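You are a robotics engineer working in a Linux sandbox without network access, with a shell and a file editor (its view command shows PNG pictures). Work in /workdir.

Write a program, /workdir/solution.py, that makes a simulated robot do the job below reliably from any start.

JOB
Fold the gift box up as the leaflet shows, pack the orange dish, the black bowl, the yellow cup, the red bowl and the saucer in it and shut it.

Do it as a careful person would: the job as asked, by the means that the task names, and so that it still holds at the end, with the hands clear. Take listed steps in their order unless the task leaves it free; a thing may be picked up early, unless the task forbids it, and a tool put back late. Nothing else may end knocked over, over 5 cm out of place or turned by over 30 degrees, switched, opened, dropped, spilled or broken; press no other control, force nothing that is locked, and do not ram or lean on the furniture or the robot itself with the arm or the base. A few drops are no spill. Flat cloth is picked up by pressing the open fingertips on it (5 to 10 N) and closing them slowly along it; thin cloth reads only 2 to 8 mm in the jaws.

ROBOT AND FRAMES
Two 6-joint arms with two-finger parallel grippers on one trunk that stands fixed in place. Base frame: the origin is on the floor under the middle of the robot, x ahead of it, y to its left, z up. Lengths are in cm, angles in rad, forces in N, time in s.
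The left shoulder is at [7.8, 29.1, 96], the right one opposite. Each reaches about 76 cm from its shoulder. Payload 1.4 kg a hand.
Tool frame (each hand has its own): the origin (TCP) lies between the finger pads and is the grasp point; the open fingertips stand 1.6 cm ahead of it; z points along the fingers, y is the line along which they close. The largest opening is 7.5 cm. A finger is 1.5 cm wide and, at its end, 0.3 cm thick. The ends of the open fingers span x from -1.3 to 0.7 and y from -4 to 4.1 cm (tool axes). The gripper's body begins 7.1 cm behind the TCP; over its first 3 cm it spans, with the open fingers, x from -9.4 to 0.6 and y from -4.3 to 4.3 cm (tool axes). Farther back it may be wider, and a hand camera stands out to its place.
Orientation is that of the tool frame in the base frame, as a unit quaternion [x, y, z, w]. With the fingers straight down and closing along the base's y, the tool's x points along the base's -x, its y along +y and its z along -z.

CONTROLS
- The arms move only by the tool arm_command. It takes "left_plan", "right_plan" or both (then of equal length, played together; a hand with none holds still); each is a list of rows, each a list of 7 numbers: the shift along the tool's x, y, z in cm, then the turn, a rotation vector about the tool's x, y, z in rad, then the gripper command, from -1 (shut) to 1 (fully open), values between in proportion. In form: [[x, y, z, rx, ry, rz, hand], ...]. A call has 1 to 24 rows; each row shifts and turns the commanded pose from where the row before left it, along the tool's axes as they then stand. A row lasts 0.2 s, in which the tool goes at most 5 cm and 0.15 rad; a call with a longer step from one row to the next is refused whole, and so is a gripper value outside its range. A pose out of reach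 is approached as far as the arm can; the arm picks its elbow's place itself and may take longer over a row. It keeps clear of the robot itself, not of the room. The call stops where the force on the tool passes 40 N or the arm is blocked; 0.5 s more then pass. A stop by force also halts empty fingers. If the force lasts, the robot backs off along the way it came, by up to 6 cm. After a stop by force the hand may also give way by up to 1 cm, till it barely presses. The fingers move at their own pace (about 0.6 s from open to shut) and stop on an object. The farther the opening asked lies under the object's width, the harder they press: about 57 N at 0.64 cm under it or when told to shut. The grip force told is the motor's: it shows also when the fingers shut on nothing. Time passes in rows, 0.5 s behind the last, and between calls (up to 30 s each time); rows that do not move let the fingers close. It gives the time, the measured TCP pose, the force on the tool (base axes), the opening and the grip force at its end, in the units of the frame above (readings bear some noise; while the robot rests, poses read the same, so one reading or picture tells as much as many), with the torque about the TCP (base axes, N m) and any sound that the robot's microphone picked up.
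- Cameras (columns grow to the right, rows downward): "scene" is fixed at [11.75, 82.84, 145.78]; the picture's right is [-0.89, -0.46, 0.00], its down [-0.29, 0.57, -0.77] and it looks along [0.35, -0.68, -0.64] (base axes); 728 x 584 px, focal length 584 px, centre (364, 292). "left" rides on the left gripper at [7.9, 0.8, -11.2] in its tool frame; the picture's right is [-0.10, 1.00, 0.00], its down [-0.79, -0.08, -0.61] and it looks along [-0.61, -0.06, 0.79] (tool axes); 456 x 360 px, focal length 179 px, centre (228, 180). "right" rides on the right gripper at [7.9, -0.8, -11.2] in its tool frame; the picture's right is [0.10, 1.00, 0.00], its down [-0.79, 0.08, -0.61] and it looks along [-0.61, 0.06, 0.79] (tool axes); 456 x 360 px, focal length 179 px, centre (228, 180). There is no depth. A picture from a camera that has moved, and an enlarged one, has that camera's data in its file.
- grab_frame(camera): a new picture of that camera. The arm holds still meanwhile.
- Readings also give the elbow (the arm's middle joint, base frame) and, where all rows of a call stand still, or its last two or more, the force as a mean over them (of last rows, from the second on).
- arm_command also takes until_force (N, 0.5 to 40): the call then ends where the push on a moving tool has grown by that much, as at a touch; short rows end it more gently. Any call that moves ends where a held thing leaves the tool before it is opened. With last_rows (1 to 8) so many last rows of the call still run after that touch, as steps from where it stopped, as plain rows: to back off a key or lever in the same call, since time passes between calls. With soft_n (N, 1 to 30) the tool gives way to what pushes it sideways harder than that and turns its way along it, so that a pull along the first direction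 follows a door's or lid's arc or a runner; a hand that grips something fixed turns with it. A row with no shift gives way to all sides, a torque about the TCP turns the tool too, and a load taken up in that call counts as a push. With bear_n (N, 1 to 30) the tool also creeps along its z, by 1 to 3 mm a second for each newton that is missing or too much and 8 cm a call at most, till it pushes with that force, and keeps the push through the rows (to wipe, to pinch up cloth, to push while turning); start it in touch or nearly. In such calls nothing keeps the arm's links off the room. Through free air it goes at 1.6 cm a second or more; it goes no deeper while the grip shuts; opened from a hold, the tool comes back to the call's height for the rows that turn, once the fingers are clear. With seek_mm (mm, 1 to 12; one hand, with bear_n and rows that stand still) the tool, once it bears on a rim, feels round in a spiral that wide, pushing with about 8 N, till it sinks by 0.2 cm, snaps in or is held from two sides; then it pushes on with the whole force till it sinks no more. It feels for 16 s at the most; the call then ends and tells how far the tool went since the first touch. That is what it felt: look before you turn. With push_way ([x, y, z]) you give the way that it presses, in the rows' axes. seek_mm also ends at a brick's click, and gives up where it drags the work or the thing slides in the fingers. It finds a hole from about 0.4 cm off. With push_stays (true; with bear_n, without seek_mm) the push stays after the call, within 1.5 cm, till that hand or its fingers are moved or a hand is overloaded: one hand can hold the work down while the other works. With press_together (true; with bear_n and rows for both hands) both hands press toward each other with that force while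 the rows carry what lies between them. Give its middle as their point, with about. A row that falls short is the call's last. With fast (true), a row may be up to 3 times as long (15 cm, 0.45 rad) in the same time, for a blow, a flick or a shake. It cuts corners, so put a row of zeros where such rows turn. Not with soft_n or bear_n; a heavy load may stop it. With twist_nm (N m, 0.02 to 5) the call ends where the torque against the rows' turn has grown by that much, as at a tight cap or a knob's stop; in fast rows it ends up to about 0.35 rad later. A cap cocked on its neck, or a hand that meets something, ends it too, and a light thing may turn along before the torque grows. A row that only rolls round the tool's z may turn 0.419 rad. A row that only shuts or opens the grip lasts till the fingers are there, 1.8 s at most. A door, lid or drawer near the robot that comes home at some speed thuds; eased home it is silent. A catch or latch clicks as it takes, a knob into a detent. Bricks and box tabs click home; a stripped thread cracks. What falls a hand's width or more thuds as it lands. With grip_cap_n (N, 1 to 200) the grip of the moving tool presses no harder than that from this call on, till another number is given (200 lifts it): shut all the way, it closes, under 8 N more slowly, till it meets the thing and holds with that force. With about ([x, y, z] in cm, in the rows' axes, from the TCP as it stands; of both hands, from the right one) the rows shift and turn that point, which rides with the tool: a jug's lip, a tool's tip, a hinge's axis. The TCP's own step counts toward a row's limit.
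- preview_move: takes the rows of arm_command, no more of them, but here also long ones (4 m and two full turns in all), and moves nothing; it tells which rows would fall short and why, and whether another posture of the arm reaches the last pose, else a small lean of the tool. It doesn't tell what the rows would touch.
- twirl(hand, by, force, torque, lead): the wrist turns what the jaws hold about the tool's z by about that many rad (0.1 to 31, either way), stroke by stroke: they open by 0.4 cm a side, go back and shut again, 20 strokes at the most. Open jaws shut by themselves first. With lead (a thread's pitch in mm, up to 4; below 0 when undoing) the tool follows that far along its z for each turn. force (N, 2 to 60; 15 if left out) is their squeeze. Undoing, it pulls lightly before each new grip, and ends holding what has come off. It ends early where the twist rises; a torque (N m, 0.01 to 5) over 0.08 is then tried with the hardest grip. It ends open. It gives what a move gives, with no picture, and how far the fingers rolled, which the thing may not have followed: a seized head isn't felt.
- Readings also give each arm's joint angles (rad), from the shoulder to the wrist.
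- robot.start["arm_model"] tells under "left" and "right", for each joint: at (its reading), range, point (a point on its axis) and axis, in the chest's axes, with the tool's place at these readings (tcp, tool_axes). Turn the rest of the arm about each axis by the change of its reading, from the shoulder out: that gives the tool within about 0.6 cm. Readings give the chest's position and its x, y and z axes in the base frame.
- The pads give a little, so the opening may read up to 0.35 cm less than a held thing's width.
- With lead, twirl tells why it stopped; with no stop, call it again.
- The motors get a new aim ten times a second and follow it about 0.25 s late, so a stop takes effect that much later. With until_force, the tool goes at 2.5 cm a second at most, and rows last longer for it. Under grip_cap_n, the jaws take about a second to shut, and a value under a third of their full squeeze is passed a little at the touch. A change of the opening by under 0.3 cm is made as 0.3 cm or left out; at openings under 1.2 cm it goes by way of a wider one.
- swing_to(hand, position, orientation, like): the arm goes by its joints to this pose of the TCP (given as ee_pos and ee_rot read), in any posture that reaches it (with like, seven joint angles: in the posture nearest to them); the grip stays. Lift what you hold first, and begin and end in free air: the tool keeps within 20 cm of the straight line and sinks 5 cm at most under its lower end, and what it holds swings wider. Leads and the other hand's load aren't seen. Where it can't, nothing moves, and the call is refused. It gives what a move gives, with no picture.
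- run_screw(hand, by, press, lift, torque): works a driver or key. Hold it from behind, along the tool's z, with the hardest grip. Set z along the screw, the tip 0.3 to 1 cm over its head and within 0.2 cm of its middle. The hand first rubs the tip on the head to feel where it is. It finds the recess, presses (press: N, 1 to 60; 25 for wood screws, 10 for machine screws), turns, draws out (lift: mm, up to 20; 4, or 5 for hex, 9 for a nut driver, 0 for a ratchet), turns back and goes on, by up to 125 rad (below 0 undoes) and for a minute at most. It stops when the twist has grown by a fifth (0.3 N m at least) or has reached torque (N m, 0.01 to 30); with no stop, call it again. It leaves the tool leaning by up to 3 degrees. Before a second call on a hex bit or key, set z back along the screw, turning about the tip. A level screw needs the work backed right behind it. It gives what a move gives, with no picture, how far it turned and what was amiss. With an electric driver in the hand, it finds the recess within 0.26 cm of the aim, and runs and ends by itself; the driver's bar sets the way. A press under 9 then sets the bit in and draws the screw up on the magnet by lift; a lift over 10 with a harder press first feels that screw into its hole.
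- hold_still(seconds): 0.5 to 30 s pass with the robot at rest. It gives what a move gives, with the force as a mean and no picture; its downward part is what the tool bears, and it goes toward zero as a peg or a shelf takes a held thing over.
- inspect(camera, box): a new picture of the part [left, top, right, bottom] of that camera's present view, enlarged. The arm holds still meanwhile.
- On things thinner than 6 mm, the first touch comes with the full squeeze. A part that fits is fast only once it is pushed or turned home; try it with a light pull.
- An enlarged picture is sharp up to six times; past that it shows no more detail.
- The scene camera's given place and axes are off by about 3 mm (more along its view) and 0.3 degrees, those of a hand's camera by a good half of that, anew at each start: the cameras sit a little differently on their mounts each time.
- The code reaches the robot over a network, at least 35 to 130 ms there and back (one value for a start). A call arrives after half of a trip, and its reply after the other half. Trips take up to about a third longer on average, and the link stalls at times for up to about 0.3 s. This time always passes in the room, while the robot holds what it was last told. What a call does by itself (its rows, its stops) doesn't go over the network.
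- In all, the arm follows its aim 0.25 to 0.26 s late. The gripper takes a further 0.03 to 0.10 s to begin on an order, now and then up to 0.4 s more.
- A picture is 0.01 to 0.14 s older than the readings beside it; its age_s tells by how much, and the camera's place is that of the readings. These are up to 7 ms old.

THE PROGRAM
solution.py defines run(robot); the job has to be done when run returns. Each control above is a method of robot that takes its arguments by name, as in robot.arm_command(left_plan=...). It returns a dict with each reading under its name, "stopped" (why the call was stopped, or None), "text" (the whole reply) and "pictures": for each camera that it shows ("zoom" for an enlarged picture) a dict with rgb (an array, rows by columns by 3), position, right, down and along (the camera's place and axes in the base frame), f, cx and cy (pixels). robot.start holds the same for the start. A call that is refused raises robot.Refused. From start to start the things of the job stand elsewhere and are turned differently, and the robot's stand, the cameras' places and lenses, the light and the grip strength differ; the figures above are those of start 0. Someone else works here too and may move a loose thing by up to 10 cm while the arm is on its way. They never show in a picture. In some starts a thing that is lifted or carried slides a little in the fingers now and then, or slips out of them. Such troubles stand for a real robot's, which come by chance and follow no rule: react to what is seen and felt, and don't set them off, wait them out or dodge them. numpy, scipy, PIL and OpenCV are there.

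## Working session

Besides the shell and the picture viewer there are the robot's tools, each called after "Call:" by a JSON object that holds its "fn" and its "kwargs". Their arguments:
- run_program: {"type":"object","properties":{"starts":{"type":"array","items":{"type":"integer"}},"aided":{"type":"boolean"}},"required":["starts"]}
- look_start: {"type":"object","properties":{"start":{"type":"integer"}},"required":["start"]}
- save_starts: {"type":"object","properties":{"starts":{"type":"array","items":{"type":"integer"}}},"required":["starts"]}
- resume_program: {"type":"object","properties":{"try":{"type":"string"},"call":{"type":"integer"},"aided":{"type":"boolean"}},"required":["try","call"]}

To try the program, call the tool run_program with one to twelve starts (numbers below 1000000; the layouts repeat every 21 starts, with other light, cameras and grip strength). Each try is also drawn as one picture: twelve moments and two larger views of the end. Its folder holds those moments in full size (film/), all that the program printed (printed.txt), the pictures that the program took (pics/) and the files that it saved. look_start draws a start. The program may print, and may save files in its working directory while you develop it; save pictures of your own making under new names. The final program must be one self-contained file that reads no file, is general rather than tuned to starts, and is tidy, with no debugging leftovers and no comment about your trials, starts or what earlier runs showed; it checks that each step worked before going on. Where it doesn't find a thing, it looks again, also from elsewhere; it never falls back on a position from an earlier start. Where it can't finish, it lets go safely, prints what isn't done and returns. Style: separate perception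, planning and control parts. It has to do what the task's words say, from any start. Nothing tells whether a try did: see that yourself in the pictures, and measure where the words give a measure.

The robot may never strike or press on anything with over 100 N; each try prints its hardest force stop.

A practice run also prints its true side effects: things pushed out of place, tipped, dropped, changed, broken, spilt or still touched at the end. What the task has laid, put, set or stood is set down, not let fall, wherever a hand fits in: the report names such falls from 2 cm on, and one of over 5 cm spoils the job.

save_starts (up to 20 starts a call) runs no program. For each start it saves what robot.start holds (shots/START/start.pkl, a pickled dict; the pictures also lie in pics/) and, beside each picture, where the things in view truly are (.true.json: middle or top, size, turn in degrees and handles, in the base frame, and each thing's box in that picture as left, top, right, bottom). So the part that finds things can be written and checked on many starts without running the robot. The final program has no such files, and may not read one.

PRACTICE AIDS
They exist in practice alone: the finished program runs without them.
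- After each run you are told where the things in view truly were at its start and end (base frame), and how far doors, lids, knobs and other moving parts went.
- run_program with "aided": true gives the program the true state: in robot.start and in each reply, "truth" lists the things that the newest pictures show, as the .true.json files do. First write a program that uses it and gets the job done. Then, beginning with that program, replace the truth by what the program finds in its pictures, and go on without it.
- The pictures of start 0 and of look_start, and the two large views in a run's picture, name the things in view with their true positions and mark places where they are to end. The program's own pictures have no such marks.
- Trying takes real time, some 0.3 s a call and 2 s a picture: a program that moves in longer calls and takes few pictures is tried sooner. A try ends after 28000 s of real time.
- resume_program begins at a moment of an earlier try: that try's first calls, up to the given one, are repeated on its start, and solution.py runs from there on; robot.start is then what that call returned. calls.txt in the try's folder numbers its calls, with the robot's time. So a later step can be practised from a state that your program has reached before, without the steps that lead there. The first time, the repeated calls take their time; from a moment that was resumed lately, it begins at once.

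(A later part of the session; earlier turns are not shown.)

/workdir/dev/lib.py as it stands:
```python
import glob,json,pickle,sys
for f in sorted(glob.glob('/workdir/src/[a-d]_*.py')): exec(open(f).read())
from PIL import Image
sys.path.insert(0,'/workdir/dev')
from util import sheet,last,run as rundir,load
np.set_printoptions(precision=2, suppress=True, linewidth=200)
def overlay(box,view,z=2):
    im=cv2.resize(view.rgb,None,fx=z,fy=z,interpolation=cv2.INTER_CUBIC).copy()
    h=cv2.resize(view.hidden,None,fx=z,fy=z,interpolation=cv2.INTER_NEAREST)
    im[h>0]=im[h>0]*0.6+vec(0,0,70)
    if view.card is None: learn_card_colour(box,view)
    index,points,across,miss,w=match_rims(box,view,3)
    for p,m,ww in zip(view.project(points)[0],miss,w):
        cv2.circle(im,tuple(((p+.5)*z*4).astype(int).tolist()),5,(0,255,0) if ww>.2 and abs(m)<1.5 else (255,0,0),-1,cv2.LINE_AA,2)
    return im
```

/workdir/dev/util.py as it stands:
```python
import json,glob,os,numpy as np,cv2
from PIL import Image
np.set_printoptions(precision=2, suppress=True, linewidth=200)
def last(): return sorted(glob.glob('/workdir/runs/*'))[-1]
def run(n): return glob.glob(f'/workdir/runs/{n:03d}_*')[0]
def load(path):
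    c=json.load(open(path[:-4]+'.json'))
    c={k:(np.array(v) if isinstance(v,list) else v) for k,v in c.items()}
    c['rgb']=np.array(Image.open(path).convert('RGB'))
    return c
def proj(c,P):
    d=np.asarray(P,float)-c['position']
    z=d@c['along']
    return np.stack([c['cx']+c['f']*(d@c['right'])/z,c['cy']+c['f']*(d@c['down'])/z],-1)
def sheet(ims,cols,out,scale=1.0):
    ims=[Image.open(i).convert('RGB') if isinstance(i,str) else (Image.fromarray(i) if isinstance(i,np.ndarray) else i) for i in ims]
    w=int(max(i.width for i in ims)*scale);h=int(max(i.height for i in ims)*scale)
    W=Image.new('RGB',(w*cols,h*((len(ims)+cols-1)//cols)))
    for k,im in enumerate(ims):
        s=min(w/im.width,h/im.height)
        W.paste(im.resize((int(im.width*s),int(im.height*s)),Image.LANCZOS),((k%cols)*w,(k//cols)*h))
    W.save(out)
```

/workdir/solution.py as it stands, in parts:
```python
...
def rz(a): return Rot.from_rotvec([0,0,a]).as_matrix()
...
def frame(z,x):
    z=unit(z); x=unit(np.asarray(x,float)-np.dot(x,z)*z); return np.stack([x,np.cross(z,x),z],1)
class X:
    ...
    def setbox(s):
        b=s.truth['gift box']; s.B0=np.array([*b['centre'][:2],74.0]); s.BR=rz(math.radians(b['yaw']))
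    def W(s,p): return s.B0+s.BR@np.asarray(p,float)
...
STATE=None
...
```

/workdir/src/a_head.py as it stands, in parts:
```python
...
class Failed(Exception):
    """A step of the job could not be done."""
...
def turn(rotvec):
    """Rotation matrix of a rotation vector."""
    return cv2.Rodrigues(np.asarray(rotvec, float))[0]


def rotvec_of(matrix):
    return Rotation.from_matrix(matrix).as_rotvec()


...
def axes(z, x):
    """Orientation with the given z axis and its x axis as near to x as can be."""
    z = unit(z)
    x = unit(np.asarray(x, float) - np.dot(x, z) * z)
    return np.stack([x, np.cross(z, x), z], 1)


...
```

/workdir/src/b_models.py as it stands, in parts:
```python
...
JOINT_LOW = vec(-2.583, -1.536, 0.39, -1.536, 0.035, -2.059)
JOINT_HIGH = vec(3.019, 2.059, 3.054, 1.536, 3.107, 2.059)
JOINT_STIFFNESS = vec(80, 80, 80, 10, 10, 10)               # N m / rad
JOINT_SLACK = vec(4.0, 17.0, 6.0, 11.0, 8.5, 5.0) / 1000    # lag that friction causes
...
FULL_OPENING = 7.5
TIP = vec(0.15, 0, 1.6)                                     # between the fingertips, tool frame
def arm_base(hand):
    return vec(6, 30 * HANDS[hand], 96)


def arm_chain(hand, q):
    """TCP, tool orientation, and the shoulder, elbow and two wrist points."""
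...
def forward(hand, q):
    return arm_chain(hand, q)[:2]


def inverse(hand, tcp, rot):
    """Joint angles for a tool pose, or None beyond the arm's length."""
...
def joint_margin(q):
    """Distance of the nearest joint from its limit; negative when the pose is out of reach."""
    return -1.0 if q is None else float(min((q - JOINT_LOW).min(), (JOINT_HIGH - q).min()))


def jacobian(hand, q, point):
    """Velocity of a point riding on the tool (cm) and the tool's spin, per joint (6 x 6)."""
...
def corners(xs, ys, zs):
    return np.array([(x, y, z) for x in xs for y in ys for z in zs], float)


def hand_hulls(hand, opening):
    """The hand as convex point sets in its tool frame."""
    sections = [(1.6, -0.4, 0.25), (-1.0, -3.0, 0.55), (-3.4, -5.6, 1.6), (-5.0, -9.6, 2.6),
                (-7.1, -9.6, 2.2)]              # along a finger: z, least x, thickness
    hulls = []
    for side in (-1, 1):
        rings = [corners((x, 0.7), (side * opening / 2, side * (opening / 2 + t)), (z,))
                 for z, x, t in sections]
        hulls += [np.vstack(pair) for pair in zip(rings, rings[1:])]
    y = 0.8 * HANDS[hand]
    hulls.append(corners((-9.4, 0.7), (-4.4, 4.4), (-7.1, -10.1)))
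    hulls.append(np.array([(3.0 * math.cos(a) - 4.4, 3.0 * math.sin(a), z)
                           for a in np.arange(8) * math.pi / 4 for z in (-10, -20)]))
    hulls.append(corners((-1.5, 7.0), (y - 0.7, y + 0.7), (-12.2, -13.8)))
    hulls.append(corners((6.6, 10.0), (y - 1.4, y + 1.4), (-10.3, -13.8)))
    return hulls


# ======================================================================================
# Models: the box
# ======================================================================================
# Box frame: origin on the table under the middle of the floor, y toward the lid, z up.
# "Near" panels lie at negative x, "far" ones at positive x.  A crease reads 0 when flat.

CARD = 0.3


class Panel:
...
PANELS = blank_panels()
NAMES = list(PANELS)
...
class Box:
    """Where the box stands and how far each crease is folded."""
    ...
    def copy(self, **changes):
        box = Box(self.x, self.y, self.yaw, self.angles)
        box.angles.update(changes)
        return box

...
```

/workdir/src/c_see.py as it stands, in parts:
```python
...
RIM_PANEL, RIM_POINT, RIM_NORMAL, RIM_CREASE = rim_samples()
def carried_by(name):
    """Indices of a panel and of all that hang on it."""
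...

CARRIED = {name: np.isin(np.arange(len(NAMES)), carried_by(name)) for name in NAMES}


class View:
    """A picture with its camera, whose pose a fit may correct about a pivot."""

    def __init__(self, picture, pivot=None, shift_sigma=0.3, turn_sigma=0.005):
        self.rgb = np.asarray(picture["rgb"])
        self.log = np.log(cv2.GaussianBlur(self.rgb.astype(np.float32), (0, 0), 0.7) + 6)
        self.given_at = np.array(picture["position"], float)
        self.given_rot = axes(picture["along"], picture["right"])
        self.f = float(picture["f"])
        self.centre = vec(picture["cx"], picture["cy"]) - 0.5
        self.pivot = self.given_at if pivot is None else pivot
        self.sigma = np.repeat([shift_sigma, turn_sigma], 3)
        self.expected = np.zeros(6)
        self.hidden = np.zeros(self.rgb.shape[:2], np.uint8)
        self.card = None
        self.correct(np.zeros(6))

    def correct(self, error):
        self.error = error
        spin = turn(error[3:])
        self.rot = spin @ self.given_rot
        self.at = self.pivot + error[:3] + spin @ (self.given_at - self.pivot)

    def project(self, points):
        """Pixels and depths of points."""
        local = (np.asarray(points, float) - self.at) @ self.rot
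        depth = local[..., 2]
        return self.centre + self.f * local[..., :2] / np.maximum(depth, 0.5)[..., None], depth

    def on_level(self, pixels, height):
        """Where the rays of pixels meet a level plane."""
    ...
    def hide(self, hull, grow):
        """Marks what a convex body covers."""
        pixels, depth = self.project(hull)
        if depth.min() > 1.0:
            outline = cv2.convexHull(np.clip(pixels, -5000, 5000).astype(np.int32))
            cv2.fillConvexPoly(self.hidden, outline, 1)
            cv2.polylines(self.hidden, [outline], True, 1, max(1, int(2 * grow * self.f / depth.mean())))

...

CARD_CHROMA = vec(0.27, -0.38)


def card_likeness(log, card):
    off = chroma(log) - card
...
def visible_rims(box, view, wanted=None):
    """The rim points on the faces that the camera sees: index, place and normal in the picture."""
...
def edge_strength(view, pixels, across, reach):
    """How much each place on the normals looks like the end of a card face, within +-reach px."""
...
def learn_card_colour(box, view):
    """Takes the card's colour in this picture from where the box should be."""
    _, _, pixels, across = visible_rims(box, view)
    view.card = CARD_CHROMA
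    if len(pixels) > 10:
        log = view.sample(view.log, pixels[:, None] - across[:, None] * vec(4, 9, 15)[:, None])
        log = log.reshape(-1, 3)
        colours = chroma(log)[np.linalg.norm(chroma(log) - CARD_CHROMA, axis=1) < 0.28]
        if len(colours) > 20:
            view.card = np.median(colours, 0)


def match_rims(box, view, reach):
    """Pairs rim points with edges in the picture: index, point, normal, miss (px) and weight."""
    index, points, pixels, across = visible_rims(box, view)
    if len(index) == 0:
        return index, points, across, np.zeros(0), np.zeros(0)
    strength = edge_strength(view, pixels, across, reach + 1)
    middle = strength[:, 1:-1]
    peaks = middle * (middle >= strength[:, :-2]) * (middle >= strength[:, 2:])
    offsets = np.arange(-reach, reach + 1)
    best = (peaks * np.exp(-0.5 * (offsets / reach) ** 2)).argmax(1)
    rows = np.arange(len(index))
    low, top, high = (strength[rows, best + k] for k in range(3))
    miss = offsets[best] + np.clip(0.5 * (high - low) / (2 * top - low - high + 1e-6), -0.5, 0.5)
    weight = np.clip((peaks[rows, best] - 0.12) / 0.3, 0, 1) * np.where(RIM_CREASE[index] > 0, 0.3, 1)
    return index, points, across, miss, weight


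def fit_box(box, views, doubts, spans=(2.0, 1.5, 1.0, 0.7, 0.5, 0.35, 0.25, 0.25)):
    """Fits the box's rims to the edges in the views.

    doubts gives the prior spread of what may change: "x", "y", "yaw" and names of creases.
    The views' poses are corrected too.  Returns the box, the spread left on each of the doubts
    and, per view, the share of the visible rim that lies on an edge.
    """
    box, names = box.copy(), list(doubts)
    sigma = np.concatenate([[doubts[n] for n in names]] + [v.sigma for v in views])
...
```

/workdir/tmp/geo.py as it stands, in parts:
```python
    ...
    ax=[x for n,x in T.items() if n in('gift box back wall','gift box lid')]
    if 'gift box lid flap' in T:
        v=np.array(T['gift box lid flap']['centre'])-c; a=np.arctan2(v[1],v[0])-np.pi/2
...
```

View /workdir/tmp/a.png

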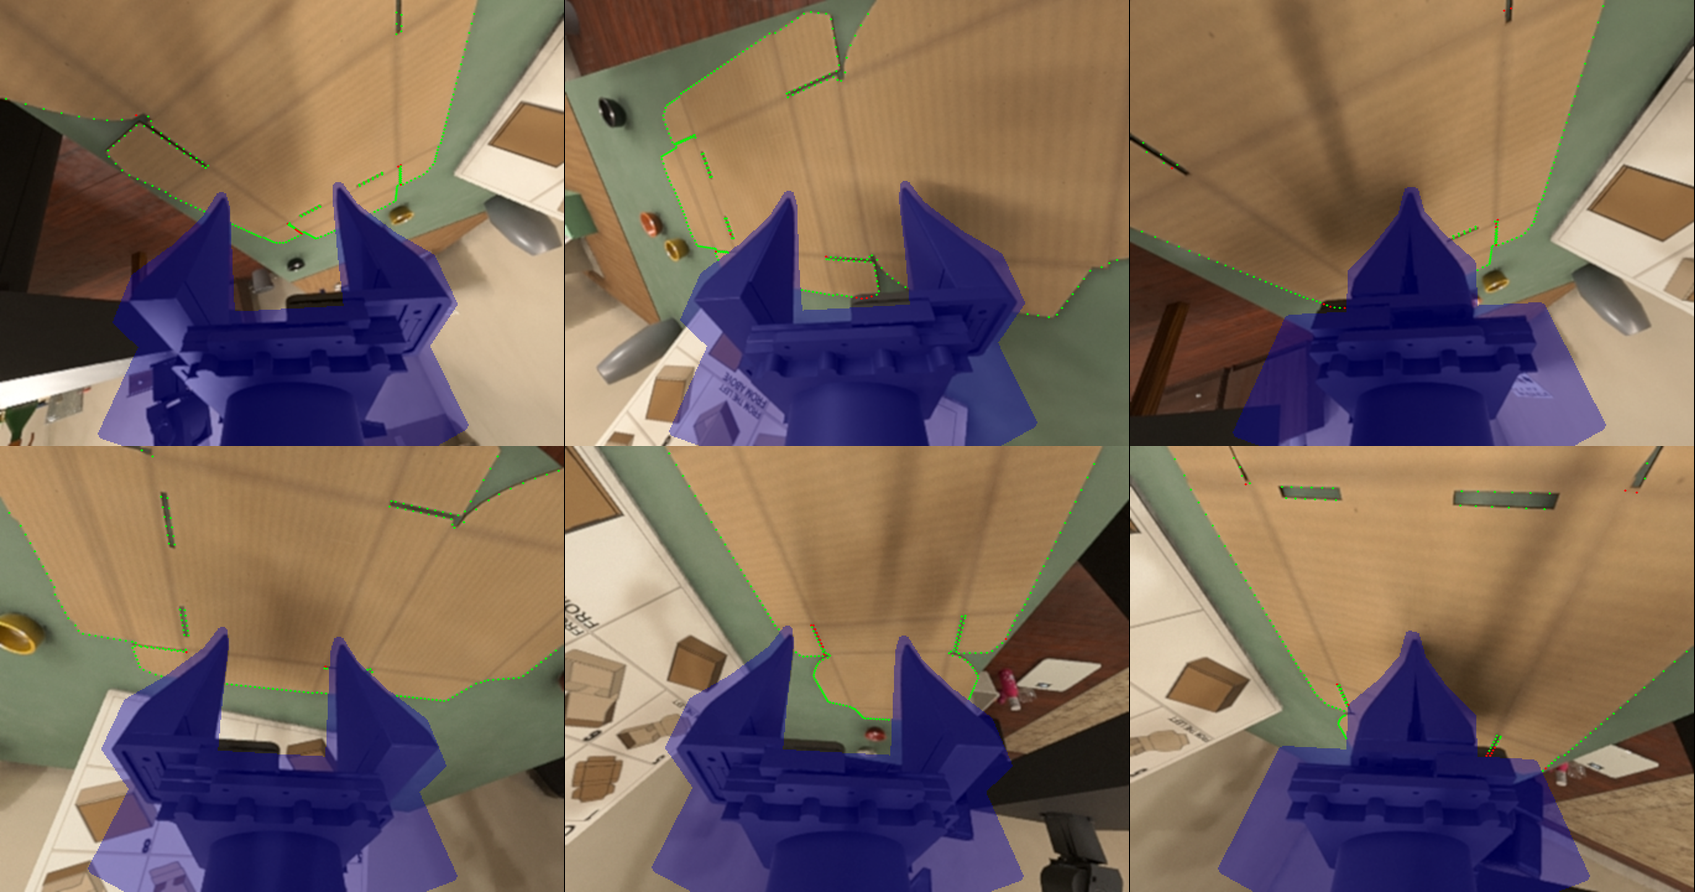

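```bash
cd /workdir && cat > tmp/t3.py <<'E'
exec(open('/workdir/dev/lib.py').read())
O=pickle.load(open('/workdir/tmp/err.pkl','rb'))
for h in HANDS:
    S=[o for o in O if o['h']==h]
    print(h,'fk check',np.max([np.abs(forward(h,o['q'])[0]-o['p']) for o in S],0),np.max([np.degrees(np.abs(rotvec_of(forward(h,o['q'])[1].T@o['R']))) for o in S],0))
    for o in S:
        J=jacobian(h,o['q'],o['p']); print(o['n'],o['q'].round(1),np.degrees(np.linalg.solve(J,o['e'])),o['F'])
    S=S[:14]
    W=np.diag([10,10,10,250,250,250.])
    for mode in (0,1,2):
        A=[];b=[]
        for o in S:
            J=jacobian(h,o['q'],o['p']); c=arm_chain(h,o['q'])[2]
            cols=[J]
            if mode>0:
                r=lambda P,i: np.linalg.norm((P-arm_base(h))[:2])-np.linalg.norm((c[i]-arm_base(h))[:2])
                cols+=[J[:,[1]]*(r(c[2],0)+.5*r(c[1],0)-50)/50,J[:,[2]]*(r(c[2],1)-24)/25,J[:,[3]]*(r(c[3]+o['R'][:,2]*3,2))/10]
            if mode>1: cols+=[np.vstack([np.eye(3),np.zeros((3,3))])]
            A.append(W@np.hstack(cols)); b.append(W@o['e'])
        A=np.vstack(A);b=np.concatenate(b); x=np.linalg.lstsq(A,b,rcond=None)[0]; res=(A@x-b).reshape(-1,6)@np.linalg.inv(W)
        print(mode,np.degrees(x[:9]),x[9:],'rms',res[:,:3].std(0),np.degrees(res[:,3:].std(0)))
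E
python3 tmp/t3.py
```

```text
left fk check [0.05 0.08 0.07] [0.18 0.16 0.16]
4 [0.5 0.8 1.2 0.9 1.8 0.4] [-1.22  2.45 -3.9   4.71 -0.99  0.2 ] [-8.6, 5.7, -1.2]
6 [ 0.8  0.5  1.9  0.2  1.3 -1. ] [-2.36  1.59 -1.84  4.72 -1.64 -1.03] [4.9, -3.4, -0.6]
8 [0.3 1.  1.3 1.  1.  0.3] [-1.    2.96 -5.61  6.36 -0.25  0.  ] [-9.4, 1.8, 0.4]
11 [0.3 1.  1.3 1.  1.  0.3] [-1.    3.02 -5.54  6.32 -0.2   0.08] [-4.0, -0.7, -1.2]
14 [0.3 1.  1.3 1.  1.  0.3] [-1.34  2.91 -5.52  6.33 -0.33 -0.02] [0.1, 0.6, 1.6]
16 [ 0.6  0.7  1.6  0.9  1.6 -0.7] [-2.17  1.53 -2.23  3.73 -1.03 -0.7 ] [5.0, -3.9, -1.4]
18 [0.2 0.4 2.  0.4 1.3 0.1] [-1.14  2.3  -3.25  4.66 -1.07  0.02] [2.2, -0.3, -1.1]
20 [0.3 0.4 2.  0.4 1.3 0.1] [-1.59  2.23 -2.91  4.52 -1.26 -0.05] [-2.8, 1.4, -2.1]
22 [0.8 0.7 1.5 1.  2.1 0.6] [-1.82  1.19 -1.43  2.06 -0.47 -0.78] [-3.5, 6.3, 0.5]
25 [0.8 0.7 1.5 1.  2.2 0.6] [-1.51  1.45 -1.51  2.31 -0.41 -0.67] [4.1, -5.0, -3.1]
28 [0.8 0.7 1.5 1.  2.1 0.6] [-1.75  1.31 -1.51  2.14 -0.46 -0.65] [2.7, -3.2, 0.4]
30 [0.7 0.3 2.2 0.4 2.  1.2] [-1.81  1.56 -1.25  2.32 -1.35 -1.06] [1.3, -1.7, -0.7]
32 [0.5 0.7 1.5 1.  1.2 1.3] [-1.15  2.44 -4.    5.08 -0.2  -0.17] [-7.5, 2.8, -0.2]
35 [ 0.8  0.9  1.4  0.4  1.6 -0.8] [-1.92  2.84 -4.86  6.32 -1.55 -0.33] [0.8, -1.5, 3.6]
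37 [ 0.8  0.9  1.4  0.4  1.6 -0.8] [-1.89  2.27 -4.32  5.94 -0.79 -0.44] [0.2, 0.7, 12.7]
39 [ 0.8  0.9  1.4  0.4  1.6 -0.8] [-2.01  1.59 -4.66  5.57 -0.25 -0.6 ] [1.1, -2.0, 26.6]
41 [ 0.8  0.9  1.4  0.4  1.6 -0.8] [-1.55  2.16 -5.29  6.41 -1.08 -0.38] [-6.3, -2.0, 27.9]
43 [ 0.8  0.9  1.4  0.4  1.6 -0.8] [-1.81  2.49 -4.23  6.01 -1.15 -0.3 ] [-1.4, 2.0, 2.8]
0 [-1.43  1.94 -2.77  4.15 -0.72  0.03] [] rms [0.18 0.31 0.2 ] [0.45 0.58 0.21]
1 [-1.43  2.   -3.14  4.17 -0.72  0.01 -0.34 -2.57  1.33] [] rms [0.1  0.28 0.16] [0.49 0.48 0.21]
2 [-0.23 -0.59 -0.19  3.97 -0.68  1.06  0.75 -1.2   1.22] [ 1.37  0.32 -0.69] rms [0.14 0.16 0.11] [0.24 0.17 0.19]
right fk check [0.05 0.05 0.06] [0.19 0.13 0.11]
48 [ 0.4  0.4  2.   0.7  1.5 -1.1] [ 2.72 -2.03  2.47 -3.51  3.51 -1.13] [-0.4, -0.9, 3.0]
50 [0.5 0.9 1.1 1.1 1.5 0.3] [ 1.88 -2.6   4.27 -4.2   3.35 -2.13] [-8.6, -5.6, -0.7]
52 [ 0.7  1.   1.   1.2  1.5 -1.6] [ 2.19 -1.39  2.26 -3.71  3.15 -1.63] [-2.5, -2.8, -1.5]
55 [ 0.7  1.   1.1  1.2  1.5 -1.6] [ 2.46 -1.24  2.16 -3.61  3.31 -1.74] [6.8, 6.0, -2.4]
58 [ 0.7  0.9  1.   1.2  1.5 -1.6] [ 2.15 -1.3   1.97 -3.46  3.17 -1.82] [2.0, -0.3, 2.1]
60 [ 0.4  0.8  1.2  1.1  1.6 -1.2] [ 2.16 -2.27  3.46 -3.6   3.13 -2.1 ] [7.1, 2.4, -0.1]
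62 [ 0.6  0.7  1.5  0.8  1.4 -0.8] [ 2.28 -1.77  2.47 -3.45  4.11 -2.07] [4.0, 2.1, 1.0]
64 [ 0.5  0.4  1.9  0.8  1.6 -1.3] [ 2.95 -1.6   1.65 -2.92  3.24 -1.12] [5.0, 3.3, -0.9]
66 [ 0.6  0.9  1.1  1.3  1.8 -1.9] [ 2.17 -1.48  2.26 -3.47  2.69 -1.76] [-8.5, -6.1, -0.4]
69 [ 0.6  0.9  1.1  1.3  1.8 -1.9] [ 2.48 -1.29  2.06 -3.28  2.68 -1.74] [-1.1, 0.1, -2.1]
72 [ 0.6  0.9  1.1  1.3  1.8 -1.9] [ 2.15 -1.46  2.18 -3.42  2.7  -1.87] [-7.1, -5.8, -0.6]
74 [ 0.5  0.5  1.7  0.7  1.5 -0.4] [ 2.58 -1.86  2.43 -3.14  3.82 -1.9 ] [6.4, 4.8, -0.1]
76 [ 0.5  0.6  1.7  0.8  1.5 -0.6] [ 2.54 -2.    2.57 -3.4   3.69 -1.73] [-6.0, -1.4, 0.1]
79 [ 0.6  0.6  1.9  0.1  1.5 -1. ] [ 2.3  -1.56  1.87 -2.86  4.27 -2.  ] [0.9, -0.8, 4.3]
81 [ 0.6  0.7  2.   0.2  1.5 -1. ] [ 2.48 -1.71  2.09 -3.35  4.27 -1.75] [-2.2, -2.2, 9.7]
83 [ 0.6  0.7  2.   0.2  1.5 -1. ] [ 2.61 -1.92  1.72 -4.06  4.04 -1.57] [-1.8, -0.2, 23.8]
85 [ 0.6  0.7  2.   0.1  1.5 -1. ] [ 2.85 -1.91  2.16 -3.27  3.96 -1.68] [-8.7, -0.2, 23.4]
87 [ 0.6  0.7  2.   0.1  1.5 -1. ] [ 2.73 -1.72  2.3  -3.43  4.36 -1.57] [-0.7, -0.6, 1.8]
0 [ 2.25 -1.58  2.32 -3.41  3.28 -1.9 ] [] rms [0.14 0.23 0.15] [0.39 0.29 0.17]
1 [ 2.25 -1.69  2.46 -3.46  3.28 -1.9   1.1   1.06  1.09] [] rms [0.15 0.21 0.05] [0.38 0.31 0.17]
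2 [ 0.06 -0.16  0.54 -3.08  3.3  -4.06  0.15  1.74  1.91] [-1.4   1.15  0.31] rms [0.07 0.13 0.04] [0.2  0.11 0.17]
```

```bash
cd /workdir && python3 - <<'E'
s=open('src/c_see.py').read()
a=s.index('class View:'); b=s.index('    def project(self')
s=s[:a]+'''class View:
    """A picture with its camera, whose pose is corrected by a small twist about a pivot."""

    def __init__(self, picture, pivot, twist_per_state):
        self.rgb = np.asarray(picture["rgb"])
        self.log = np.log(cv2.GaussianBlur(self.rgb.astype(np.float32), (0, 0), 0.7) + 6)
        self.given_at = np.array(picture["position"], float)
        self.given_rot = axes(picture["along"], picture["right"])
        self.f = float(picture["f"])
        self.centre = vec(picture["cx"], picture["cy"]) - 0.5
        self.pivot = pivot
        self.twist_per_state = twist_per_state
        self.hidden = np.zeros(self.rgb.shape[:2], np.uint8)
        self.card = CARD_CHROMA

    def correct(self, state):
        twist = self.twist_per_state @ state
        spin = turn(twist[3:])
        self.rot = spin @ self.given_rot
        self.moved_pivot = self.pivot + twist[:3]
        self.at = self.moved_pivot + spin @ (self.given_at - self.pivot)

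'''+s[b:]
s=s.replace('''CARD_CHROMA = vec(0.27, -0.38)


''','').replace('''CARRIED = {name: np.isin(np.arange(len(NAMES)), carried_by(name)) for name in NAMES}
''','''CARRIED = {name: np.isin(np.arange(len(NAMES)), carried_by(name)) for name in NAMES}
CARD_CHROMA = vec(0.27, -0.38)      # log(R / G) and log(B / G) of brown card in white light
''')
s=s.replace("    view.card = CARD_CHROMA\n    if len(pixels)","    if len(pixels)")
s=s.replace("def match_rims(box, view, reach):","def match_rims(box, view, reach, wanted=None):").replace("index, points, pixels, across = visible_rims(box, view)\n    if len(index) == 0","index, points, pixels, across = visible_rims(box, view, wanted)\n    if len(index) == 0")
a=s.index('def fit_box(')
s=s[:a]+'''def rim_support(box, views, wanted=None, slack=0.15):
    """Evidence for a state of the box: rim points on edges count for it, the others against."""
    total = 0.0
    for view in views:
        index, _, pixels, across = visible_rims(box, view, wanted)
        if len(index):
            reach = int(np.clip(round(slack * view.f / np.linalg.norm(view.at - box.point(UP))), 1, 8))
            strength = edge_strength(view, pixels, across, reach).max(1)
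            total += float(((np.minimum(strength, 0.6) - 0.2) * np.where(RIM_CREASE[index], 0.3, 1)).sum())
    return total


class Belief:
    """Joint estimate, with covariance, of the box and of the errors of arms and scene camera.

    An arm's part holds joint offsets (6), a shift (3), sag under its own weight (3), give under
    load (6) and a local remainder (6) that fades as the arm moves on.
    """

    ARM = {"left": slice(0, 24), "right": slice(24, 48)}
    SCENE = slice(48, 54)
    INDEX = {name: 54 + i for i, name in enumerate(["x", "y", "yaw"] + NAMES[1:])}
    LOCAL_SPREAD = np.repeat([0.13, 0.004], 3)

    def __init__(self):
        arm = np.concatenate([[0.01] * 3, [0.05] * 3, [1.0] * 3, [0.02] * 3, [0.06] * 6, self.LOCAL_SPREAD])
        spread = np.concatenate([arm, arm, [0.35] * 3, [0.005] * 3, [5, 5, 0.3], [0.003] * 14])
        self.mean = np.zeros(len(spread))
        self.cov = np.diag(spread ** 2)
        for part in self.ARM.values():
            self.mean[part][12:18] = 0.1
            self.tie_shift_to_offsets(part)

    def tie_shift_to_offsets(self, part):
        """The readings place a downward tool to about a centimetre, whatever its turn's error."""
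        hand = "left" if part.start == 0 else "right"
        q = inverse(hand, vec(40, 15 * HANDS[hand], TABLE + 8), np.diag([-1.0, 1, -1]))
        rows = self.arm_twist(hand, q, np.zeros(6))[:3]
        gain = self.cov @ rows.T @ np.linalg.inv(rows @ self.cov @ rows.T + 0.7 ** 2 * np.eye(3))
        self.cov = self.cov - gain @ rows @ self.cov

    def arm_twist(self, hand, q, strain):
        """The matrix that gives, from the state, the twist of the true tool from the read one."""
        tcp, rot, (shoulder, elbow, pitch, wrist) = arm_chain(hand, q)
        jac = jacobian(hand, q, tcp)
        out = rz(-HANDS[hand] * q[0])[:, 0]
        levers = vec((pitch + 0.5 * elbow - 1.5 * shoulder) @ out / 50 - 1, (pitch - elbow) @ out / 25 - 1,
                     (wrist + 3 * rot[:, 2] - pitch) @ out / 10)
        matrix = np.zeros((6, len(self.mean)))
        matrix[:, self.ARM[hand]] = np.hstack([jac, np.eye(6, 3), jac[:, 1:4] * levers, -jac * strain, np.eye(6)])
        return matrix

    def arm_moved(self, hand, joint_change):
        local = np.arange(self.ARM[hand].stop - 6, self.ARM[hand].stop)
        keep = math.exp(-np.linalg.norm(joint_change * vec(2, 2, 2, 1, 1, 0.5)) / 1.0)
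        self.mean[local] *= keep
        self.cov[local] *= keep
        self.cov[:, local] *= keep
        self.cov[local, local] += (1 - keep ** 2) * self.LOCAL_SPREAD ** 2

    @property
    def box(self):
        value = {name: float(self.mean[i]) for name, i in self.INDEX.items()}
        return Box(value.pop("x"), value.pop("y"), value.pop("yaw"), value)

    def spread(self, name):
        return math.sqrt(self.cov[self.INDEX[name], self.INDEX[name]])

    def expect(self, name, value, spread):
        """Starts a quantity anew from a guess."""
        i = self.INDEX[name]
        self.mean[i], self.cov[i], self.cov[:, i] = value, 0, 0
        self.cov[i, i] = spread ** 2

    def loosen(self, name, spread):
        self.cov[self.INDEX[name], self.INDEX[name]] += spread ** 2

    def loosen_place(self, shift):
        for name, spread in (("x", shift), ("y", shift), ("yaw", shift / 12)):
            self.loosen(name, spread)

    def rim_rows(self, box, view, span, wanted):
        """Linearised equations from one view, and the counts of matched and of visible rim points."""
        reach = int(np.clip(span * view.f / np.linalg.norm(view.at - box.point(UP)), 2, 40))
        index, points, across, miss, weight = match_rims(box, view, reach, wanted)
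        pixels, depth = view.project(points)
        lateral = np.einsum("ni,ni->n", across, pixels - view.centre)
        grad = np.column_stack([view.f * across, -lateral]) / depth[:, None] @ view.rot.T
        rows = np.hstack([-grad, np.cross(grad, points - view.moved_pivot)]) @ view.twist_per_state
        rows[:, self.INDEX["x"]], rows[:, self.INDEX["y"]] = grad[:, 0], grad[:, 1]
        rows[:, self.INDEX["yaw"]] = np.cross(points - box.point(UP), grad)[:, 2]
        frames = box.frames()
        for name in NAMES[1:]:
            rot, shift = frames[name]
            moment = np.cross(points - rot @ PANELS[name].hinge - shift, grad) @ (rot @ PANELS[name].axis)
            rows[:, self.INDEX[name]] = moment * CARRIED[name][RIM_PANEL[index]]
        noise = np.hypot(0.5, 0.06 * view.f / depth)
        cut = RIM_CREASE[index] == 0
        matched = cut & (weight > 0.3) & (np.abs(miss) < 2.5 * noise)
        return ((rows / noise[:, None], miss / noise, weight, np.maximum(1, 0.3 * reach / noise)),
                vec(matched.sum(), cut.sum()))

    def fit(self, views, span, wanted=None):
        """Draws the model onto the edges that lie within span cm of it.

        Returns the covariance that would follow and the counts of matched and visible rim points.
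        """
        prior, precision = self.prior, np.linalg.inv(self.cov)
        spans = [span]
        while spans[-1] > 0.26:
            spans.append(max(0.25, spans[-1] * 0.75))
        for span in [spans[0]] + spans + [0.25]:
            box = self.box
            for view in views:
                view.correct(self.mean)
            parts = [self.rim_rows(box, view, span, wanted) for view in views]
            rows, miss, weight, width = (np.concatenate(p) for p in zip(*(part[0] for part in parts)))
            step = np.zeros(len(prior))
            for _ in range(3):
                trust = 0.25 * weight * np.minimum(width, 3) / (width ** 2 + (miss - rows @ step) ** 2)
                normal = (rows.T * trust) @ rows + precision
                step = np.linalg.solve(normal, (rows.T * trust) @ miss + precision @ (prior - self.mean))
            self.mean = self.mean + step
        for view in views:
            view.correct(self.mean)
        return np.linalg.inv(normal), sum(part[1] for part in parts)

    def scan(self, views, name):
        """Tries all likely angles of one crease and takes the best supported."""
        i, box = self.INDEX[name], self.box
        reach = 3 * self.spread(name)
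        step = 0.22 / max(4.0, PANELS[name].length * (3 if name in ("back wall", "front wall") else 1))
        angles = np.arange(max(-0.1, self.mean[i] - reach), min(math.pi, self.mean[i] + reach), step)
        wanted = CARRIED[name] & (self.sure_panels(ignore=name))
        scores = [rim_support(box.copy(**{name: a}), views, wanted) - 0.5 * ((a - self.mean[i]) * 3 / reach) ** 2
                  for a in angles]
        self.mean[i] = angles[int(np.argmax(scores))]
        self.scanned.add(name)

    def sure_panels(self, ignore=None):
        sure = np.ones(len(NAMES), bool)
        for name in NAMES[1:]:
            if name != ignore and name not in self.scanned and self.spread(name) > 0.06:
                sure &= ~CARRIED[name]
        return sure

    def update(self, views, least_share=0.55):
        """Takes in pictures.  Where they don't show the box as believed, nothing changes."""
        self.prior, self.scanned = self.mean.copy(), set()
        doubt = max(self.spread("x"), self.spread("y"), 12 * self.spread("yaw"))
        for view in views:
            view.correct(self.mean)
            learn_card_colour(self.box, view)
            twist = np.sqrt(np.diag(view.twist_per_state @ self.cov @ view.twist_per_state.T))
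            doubt = max(doubt, twist[:3].max(), 20 * twist[3:].max())
        span = float(np.clip(2.5 * doubt, 0.5, 3.0))
        cov, (matched, visible) = self.fit(views, span, self.sure_panels())
        unsure = [name for name in NAMES[1:] if self.spread(name) > 0.06]
        for name in unsure:
            self.scan(views, name)
        if unsure:
            cov, (matched, visible) = self.fit(views, 0.5)
        self.share = matched / (visible + 3)
        if matched < 25 or self.share < least_share:
            self.mean = self.prior
            return False
        self.cov = (cov + cov.T) / 2
        return True

'''
open('src/c_see.py','w').write(s)
E
cat > src/e_control.py <<'E'

# ======================================================================================
# Control
# ======================================================================================

NO_FORCE = np.zeros(3)


class Goal:
    """Where a point of the tool is truly to be, and the force it is to exert there."""

    def __init__(self, point, rot, at=TIP, opening=None, force=NO_FORCE, moment=NO_FORCE):
        self.point, self.rot, self.at = np.asarray(point, float), rot, np.asarray(at, float)
        self.opening, self.force, self.moment = opening, np.asarray(force, float), np.asarray(moment, float)

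    @property
    def tcp(self):
        return self.point - self.rot @ self.at

    def but(self, shift=NO_FORCE, **changes):
        values = {**vars(self), **changes}
        values["point"] = values["point"] + shift
        return Goal(**values)

    def toward(self, other, part):
        """The goal a part of the way to another one."""
        start = self.tcp + self.rot @ other.at
        moment = self.moment + np.cross(self.point - start, self.force)
        return Goal(start + part * (other.point - start),
                    self.rot @ turn(part * rotvec_of(self.rot.T @ other.rot)), other.at, other.opening,
                    self.force + part * (other.force - self.force), moment + part * (other.moment - moment))


def give(hand, q, goal):
    """How far the soft joints have to be commanded beyond q to exert a goal's load (moment in N cm)."""
    tcp, rot = forward(hand, q)
    jac = jacobian(hand, q, tcp + rot @ goal.at)
    return jac.T @ np.concatenate([goal.force, goal.moment]) / 100 / JOINT_STIFFNESS


class Arm:
    """One arm: turns goals into rows, allowing for its calibration, friction and softness."""

    def __init__(self, hand, belief, reply):
        self.hand, self.belief = hand, belief
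        self.q = None
        self.read(reply)
        self.aim = self.q.copy()            # joint angles last commanded
        self.aim_pose = self.read_pose
        self.sag = np.zeros(6)              # lag at rest that is neither friction nor load
        self.heading = np.zeros(6)          # the way each joint last went
        self.grip = self.opening
        self.goal = Goal(self.point(), self.pose()[1])

    def read(self, reply):
        q = np.array(reply[self.hand + "_joint angles"])[[0, 1, 3, 4, 5, 6]]
        if self.q is not None:
            self.belief.arm_moved(self.hand, q - self.q)
        self.q = q
        self.read_pose = (np.array(reply[self.hand + "_ee_pos"]),
                          Rotation.from_quat(reply[self.hand + "_ee_rot"]).as_matrix())
        self.opening = reply[self.hand + "_opening"]
        self.squeeze = reply[self.hand + "_grasp_force"]

    @property
    def strain(self):
        """Each joint's lag behind its command: its torque over its stiffness."""
        return self.aim - self.q - self.sag

    def twist_per_state(self):
        return self.belief.arm_twist(self.hand, self.q, self.strain)

    def pose(self):
        """The true TCP and orientation, as far as they are known."""
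        twist = self.twist_per_state() @ self.belief.mean
        return self.read_pose[0] + twist[:3], turn(twist[3:]) @ self.read_pose[1]

    def point(self, at=TIP):
        tcp, rot = self.pose()
        return tcp + rot @ at

    def load(self, at=TIP):
        """The force that the tool exerts at a point, from the joints' lag."""
        tcp, rot = self.read_pose
        per_newton = jacobian(self.hand, self.q, tcp + rot @ at)[:3].T / 100 / JOINT_STIFFNESS[:, None]
        lag = self.strain - JOINT_SLACK * self.heading
        return np.linalg.lstsq(per_newton / JOINT_SLACK[:, None], lag / JOINT_SLACK, rcond=None)[0]

    def joints_for(self, goal, guess):
        """The readings at which the tool is truly at a goal, and the lag that exerts its load."""
        q = guess
        for _ in range(3):
            lag = give(self.hand, q, goal)
            twist = self.belief.arm_twist(self.hand, q, lag) @ self.belief.mean
            q = inverse(self.hand, goal.tcp - twist[:3], turn(-twist[3:]) @ goal.rot)
            if joint_margin(q) < -0.1:
                raise Failed(f"the {self.hand} hand can't reach {np.round(goal.point)}")
        return q, give(self.hand, q, goal)

    def waypoints(self, goals, step, turn_step):
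        """Goals a row apart, from where the tool is."""
        last = self.goal.but(point=self.point(self.goal.at), rot=self.pose()[1])
        points = []
        for goal in goals:
            distance = np.linalg.norm(goal.point - last.tcp - last.rot @ goal.at)
            count = math.ceil(max(1, distance / step, np.linalg.norm(rotvec_of(last.rot.T @ goal.rot)) / turn_step,
                                  np.linalg.norm(goal.force - last.force) / 6))
            points += [last.toward(goal, (i + 1) / count) for i in range(count)]
            last = goal
        return points

    def aims(self, goals, step, turn_step):
        """Joint commands with finger openings, one a row."""
        q, lag, aims = self.q, give(self.hand, self.q, self.goal), []
        for goal in self.waypoints(goals, step, turn_step):
            q_next, lag_next = self.joints_for(goal, q)
            self.heading = np.where(np.abs(q_next - q) > 0.0015, np.sign(q_next - q),
                                    np.where(np.abs(lag_next - lag) > 0.003, np.sign(lag_next - lag), self.heading))
            q, lag = q_next, lag_next
            if goal.opening is not None:
                self.grip = goal.opening
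            aims.append((q + lag + self.sag + JOINT_SLACK * self.heading, self.grip))
        self.goal = goals[-1]
        return aims

    def rows(self, aims, limit=1):
        rows = []
        for aim, grip in aims:
            self.aim = np.clip(aim, JOINT_LOW, JOINT_HIGH)
            (tcp, rot), (tcp_next, rot_next) = self.aim_pose, forward(self.hand, self.aim)
            spin = rotvec_of(rot.T @ rot_next)
            count = math.ceil(max(1, np.linalg.norm(tcp_next - tcp) / 4.9 / limit, np.linalg.norm(spin) / 0.148 / limit))
            for i in range(count):
                shift = (rot @ turn(spin * i / count)).T @ (tcp_next - tcp) / count
                rows.append([*shift.tolist(), *(spin / count).tolist(),
                             float(np.clip(2 * grip / FULL_OPENING - 1, -1, 1))])
            self.aim_pose = tcp_next, rot_next
        return rows

    def learn_sag(self):
        """After a move through free air, whatever lag friction doesn't explain is sag."""
        self.sag = np.clip(self.aim - self.q - JOINT_SLACK * self.heading, -0.06, 0.06)

    def forget_command(self):
        """The robot has set its commanded pose to the measured one."""
        self.aim, self.aim_pose = self.q.copy(), self.read_pose
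        self.heading = np.zeros(6)
        self.goal = Goal(self.point(), self.pose()[1])


class Rig:
    """Both arms and the cameras."""

    def __init__(self, robot):
        self.robot = robot
        self.belief = Belief()
        self.arms = {hand: Arm(hand, self.belief, robot.start) for hand in HANDS}
        self.scene_picture = robot.start["pictures"]["scene"]
        self.heard = ""

    @property
    def box(self):
        return self.belief.box

    def call(self, name, **arguments):
        reply = getattr(self.robot, name)(**arguments)
        if "left_joint angles" in reply:
            for arm in self.arms.values():
                arm.read(reply)
        return reply

    def play(self, plans, **options):
        """Sends rows; returns False if the robot stopped them."""
        length = max(len(rows) for rows in plans.values())
        for rows in plans.values():
            rows += [[0.0] * 6 + rows[-1][6:]] * (length - len(rows))
        for first in range(0, length, 24):
            reply = self.call("arm_command", **options,
                              **{hand + "_plan": rows[first:first + 24] for hand, rows in plans.items()})
            if reply["stopped"]:
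                for hand in plans:
                    self.arms[hand].forget_command()
                return False
        return True

    def move(self, goals, speed=10.0, free=False, dwell=0, **options):
        """Takes hands through lists of goals at about that many cm a second."""
        plans = {}
        for hand, path in goals.items():
            arm = self.arms[hand]
            aims = arm.aims(path, speed * 0.2, min(0.13, speed * 0.025))
            plans[hand] = arm.rows(aims + aims[-1:] * dwell)
        done = self.play(plans, **options)
        if free and done:
            for hand in goals:
                self.arms[hand].learn_sag()
        return done

    def settle(self, hand, goal, tolerance=0.15, speed=10.0):
        """Moves through free air and corrects until the tool is at the goal."""
        arm = self.arms[hand]
        for _ in range(4):
            self.move({hand: [goal]}, speed, free=True)
            if (np.linalg.norm(arm.point(goal.at) - goal.point) < tolerance
                    and np.linalg.norm(rotvec_of(arm.pose()[1].T @ goal.rot)) < tolerance / 10):
                break

    def view(self, camera, picture=None):
        """A picture with its camera corrected and the robot's own parts masked."""
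        if picture is None:
            picture = self.call("grab_frame", camera=camera)["pictures"][camera]
        if camera == "scene":
            matrix = np.zeros((6, len(self.belief.mean)))
            matrix[:, Belief.SCENE] = np.eye(6)
            view = View(picture, np.array(picture["position"], float), matrix)
        else:
            view = View(picture, self.arms[camera].read_pose[0], self.arms[camera].twist_per_state())
        view.correct(self.belief.mean)
        for hand, arm in self.arms.items():
            tcp, rot = arm.pose()
            hulls = [hull @ rot.T + tcp for hull in hand_hulls(hand, arm.opening)]
            if hand == camera:
                hulls = hulls[:-2]
            else:
                hulls += link_hulls(hand, arm.q)
            for hull in hulls:
                view.hide(hull, 0.15 if hand == camera else 0.5)
        return view

    def scene_close_up(self, centre, radius):
        """An enlarged view from the scene camera."""
        whole = self.view("scene", self.scene_picture)
        pixel, depth = whole.project(centre)
        height, width = whole.hidden.shape
        half = min(radius * whole.f / depth / height * 2, 1.0) * vec(width, height) / 2
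        pixel = np.clip(pixel, half, vec(width, height) - half)
        window = [int(v) for v in (*(pixel - half), *(pixel + half))]
        return self.view("scene", self.call("inspect", camera="scene", box=window)["pictures"]["zoom"])

E
python3 - <<'E'
s=open('/workdir/src/b_models.py').read()
s=s.replace('''    return hulls


# ====''','''    return hulls


def link_hulls(hand, q):
    """Upper arm, forearm and wrist as convex point sets in the base frame."""
    joints = arm_chain(hand, q)[2]
    ball = np.vstack([np.eye(3), -np.eye(3), corners((-1, 1), (-1, 1), (-1, 1)) * 0.6])
    return [np.vstack([a + ball * radius, b + ball * radius])
            for a, b, radius in zip(joints, joints[1:], (6.5, 6.5, 4.5))]


# ====''',1)
open('/workdir/src/b_models.py','w').write(s)
E
cat > dev/dbg.py <<'E'

import pickle, traceback, base64, time, json, zlib
np.set_printoptions(precision=2, suppress=True, linewidth=200)
LOG=open('log.txt','w')
def log(*a): print(*a,file=LOG,flush=True)
D=math.degrees; RAD=math.radians
def overlay(box,view):
    z=2 if view.rgb.shape[1]<500 else 1.25
    im=cv2.resize(view.rgb,None,fx=z,fy=z,interpolation=cv2.INTER_CUBIC).copy()
    index,points,across,miss,w=match_rims(box,view,3)
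    for p,m,ww in zip(view.project(points)[0],miss,w):
        cv2.circle(im,tuple(((p+.5)*z*4).astype(int).tolist()),5,(0,255,0) if ww>.2 and abs(m)<1.5*(1 if z==2 else 2) else (255,0,0),-1,cv2.LINE_AA,2)
    return im
class Spy:
    def __init__(s,robot,n): s.r=robot; s.n=n; s.start=robot.start; s.Refused=robot.Refused; s.truth={}; s.fresh={}; s.t=0; s.upd(robot.start)
    def upd(s,r):
        if r.get('truth'):
            s.fresh={t['name']:t for t in r['truth']}; s.truth.update(s.fresh)
        s.t=r.get('t',s.t)
    def __getattr__(s,name):
        def f(**k):
            s.n+=1
            r=getattr(s.r,name)(**k); s.upd(r)
            if 'left_wrist_force' in r: s.last=r
            if r.get('stopped'): log(s.n,'STOP',r['stopped'])
            for l in r['text'].split('\n'):
                if any(w in l for w in('sound','click','hear','short','thud')): log(s.n,'TXT',l)
            return r
        return f
def tname(n): return 'gift box '+n.replace('near','left').replace('far','right').replace('wing','lid wing').replace('flap','lid flap')
def short(n): return ''.join(w[0] for w in n.split()) if ' ' in n else n
def report(rig,tag='',views=()):
    s=rig.robot; b=rig.box; t=s.fresh.get('gift box')
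    a=' '.join(f"{short(n)} {D(b.angles[n]):.0f}"+(f"±{D(rig.belief.spread(n)):.0f}" if rig.belief.spread(n)>.035 else '')+(f"/{s.fresh[tname(n)]['now']:.0f}" if tname(n) in s.fresh else '') for n in NAMES[1:] if abs(b.angles[n])>.04 or abs(s.fresh.get(tname(n),{}).get('now',0))>2)
    log(f"{s.n} t{s.t:.0f} {tag} sh{getattr(rig.belief,'share',0):.2f} box {b.x:.1f},{b.y:.1f},{D(b.yaw):.0f}"+(f"/{t['centre'][0]},{t['centre'][1]},{t['yaw']:.0f}"+(f" tilt{t['tilt']}" if t['tilt'] else '') if t else ''),a)
    for i,v in enumerate(views):
        cv2.imwrite(f'o{s.n:04d}_{i}.jpg',overlay(b,v)[...,::-1],[1,88])
def show(rig,hand,tag='',at=None):
    a=rig.arms[hand]; b=rig.box; at=a.goal.at if at is None else at
    log(f"{rig.robot.n} {tag} {hand[0]} at",b.local(a.point(at)),'goal',b.local(a.goal.tcp+a.goal.rot@at),'drot',np.degrees(b.rot.T@rotvec_of(a.pose()[1]@a.goal.rot.T)).round(1),'F',(b.rot.T@a.load(at)).round(1),'o',a.opening,a.squeeze)
def freeze(o):
    if isinstance(o,(Rig,Arm,Belief,Goal,Box)) or type(o).__name__ in('Job','Dish','Room'): return {'__c':type(o).__name__,**{k:freeze(v) for k,v in vars(o).items() if k not in('robot','rig') and not(k=='belief' and not isinstance(o,Rig))}}
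    if isinstance(o,dict): return {k:(np.zeros_like(v) if k=='rgb' else freeze(v)) for k,v in o.items()}
    if isinstance(o,list): return [freeze(v) for v in o]
    return o
def thaw(o):
    if isinstance(o,dict):
        d={k:thaw(v) for k,v in o.items() if k!='__c'}
        if '__c' in o:
            c=globals()[o['__c']]; x=c.__new__(c); x.__dict__.update(d); return x
        return d
    if isinstance(o,list): return [thaw(v) for v in o]
    return o
def mark(rig,tag='',extra=None):
    open(f's{rig.robot.n}.pkl','wb').write(zlib.compress(pickle.dumps((rig.robot.n,rig.robot.truth,freeze(rig),freeze(extra))))); log('MARK',rig.robot.n,tag)
def run(robot):
    try:
        if STATE:
            n,truth,rig,extra=pickle.loads(zlib.decompress(base64.b64decode(STATE))); rig=thaw(rig); rig.robot=Spy(robot,n); rig.robot.truth=truth; extra=thaw(extra)
            for a in rig.arms.values(): a.belief=rig.belief
        else: rig=Rig(Spy(robot,0)); extra=None
        main(rig,extra)
    except Exception: log(traceback.format_exc()[-900:])
def see(rig,cams,tag='',r=22):
    vs=[rig.scene_close_up(rig.box.point((0,5,0)),r) if c=='scene' else rig.view(c) for c in cams]
    ok=rig.belief.update(vs); report(rig,tag+('' if ok else ' NOFIT'),vs); return ok
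def from_truth(rig):
    t=rig.robot.truth['gift box']
    for n,v,s in(('x',t['centre'][0],.3),('y',t['centre'][1],.3),('yaw',RAD(t['yaw']),.015)): rig.belief.expect(n,v,s)
E
cat > dev/mk.sh <<'E'
#!/bin/bash
# usage: mk.sh body.py [run call]
cd /workdir
cat src/[a-y]_*.py dev/dbg.py > solution.py
if [ -n "$2" ]; then echo "STATE='$(base64 -w0 runs/$(printf %03d $2)_*/s$3.pkl)'" >> solution.py; else echo "STATE=None" >> solution.py; fi
cat $1 >> solution.py
python3 -m py_compile solution.py
E
cat > dev/v.sh <<'E'
#!/bin/bash
# usage: v.sh [cols] [from to | list]   (R=run number)
cd /workdir; if [ -n "$R" ]; then d=$(ls -d runs/$(printf %03d $R)_*); else d=$(ls -d runs/* | sort -V | tail -1); fi
cut -c1-230 $d/log.txt | tail -${N:-70}
python3 - $d ${1:-3} $2 <<'P'
import sys; sys.path.insert(0,'/workdir/dev')
from util import *
f=sorted(glob.glob(sys.argv[1]+'/o*.jpg')); num=lambda x:int(os.path.basename(x)[1:5])
if len(sys.argv)>3:
    a=sys.argv[3]
    f=[x for x in f if (int(a.split('-')[0])<=num(x)<=int(a.split('-')[1]) if '-' in a else num(x) in map(int,a.split(',')))]
ims=[]
for x in f[-24:]:
    im=np.array(Image.open(x).convert('RGB')); cv2.putText(im,os.path.basename(x)[1:-4],(5,40),0,1.3,(255,255,0),3); ims.append(im)
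cols=int(sys.argv[2])
if ims: sheet(ims,cols,'/workdir/tmp/a.png',min(1.0,1500/cols/max(i.shape[1] for i in ims)))
P
E
cat > tmp/e4.py <<'E'
def finger(rot,way,opening,depth=0.0):
    return vec(0.15,np.sign(rot[:,1]@way)*opening/2,1.6-depth)
def main(rig,extra):
    from_truth(rig); b=rig.box
    L,R=rig.arms['left'],rig.arms['right']
    down=axes(-UP,b.rot@vec(0,-1,0))
    rig.move({'left':[Goal(vec(32,30,90),axes(-UP,(-1,0,0)))],'right':[Goal(b.point((0,-6,14)),down)]},20,free=True)
    see(rig,['right']); see(rig,['scene']); show(rig,'right')
    out=b.rot@vec(1,0,0); o=7.4
    at=finger(down,out,o); rot=turn(b.rot[:,1]*RAD(4))@down
    rig.settle('right',Goal(b.point((13.27+.6,-6,2)),rot,at,o)); see(rig,['right']); show(rig,'right')
    b=rig.box
    rig.settle('right',Goal(b.point((13.27+.6,-6,1)),rot,at,o)); see(rig,['right']); show(rig,'right')
    mark(rig)
E
dev/mk.sh tmp/e4.py
```

```text
(no output)
```

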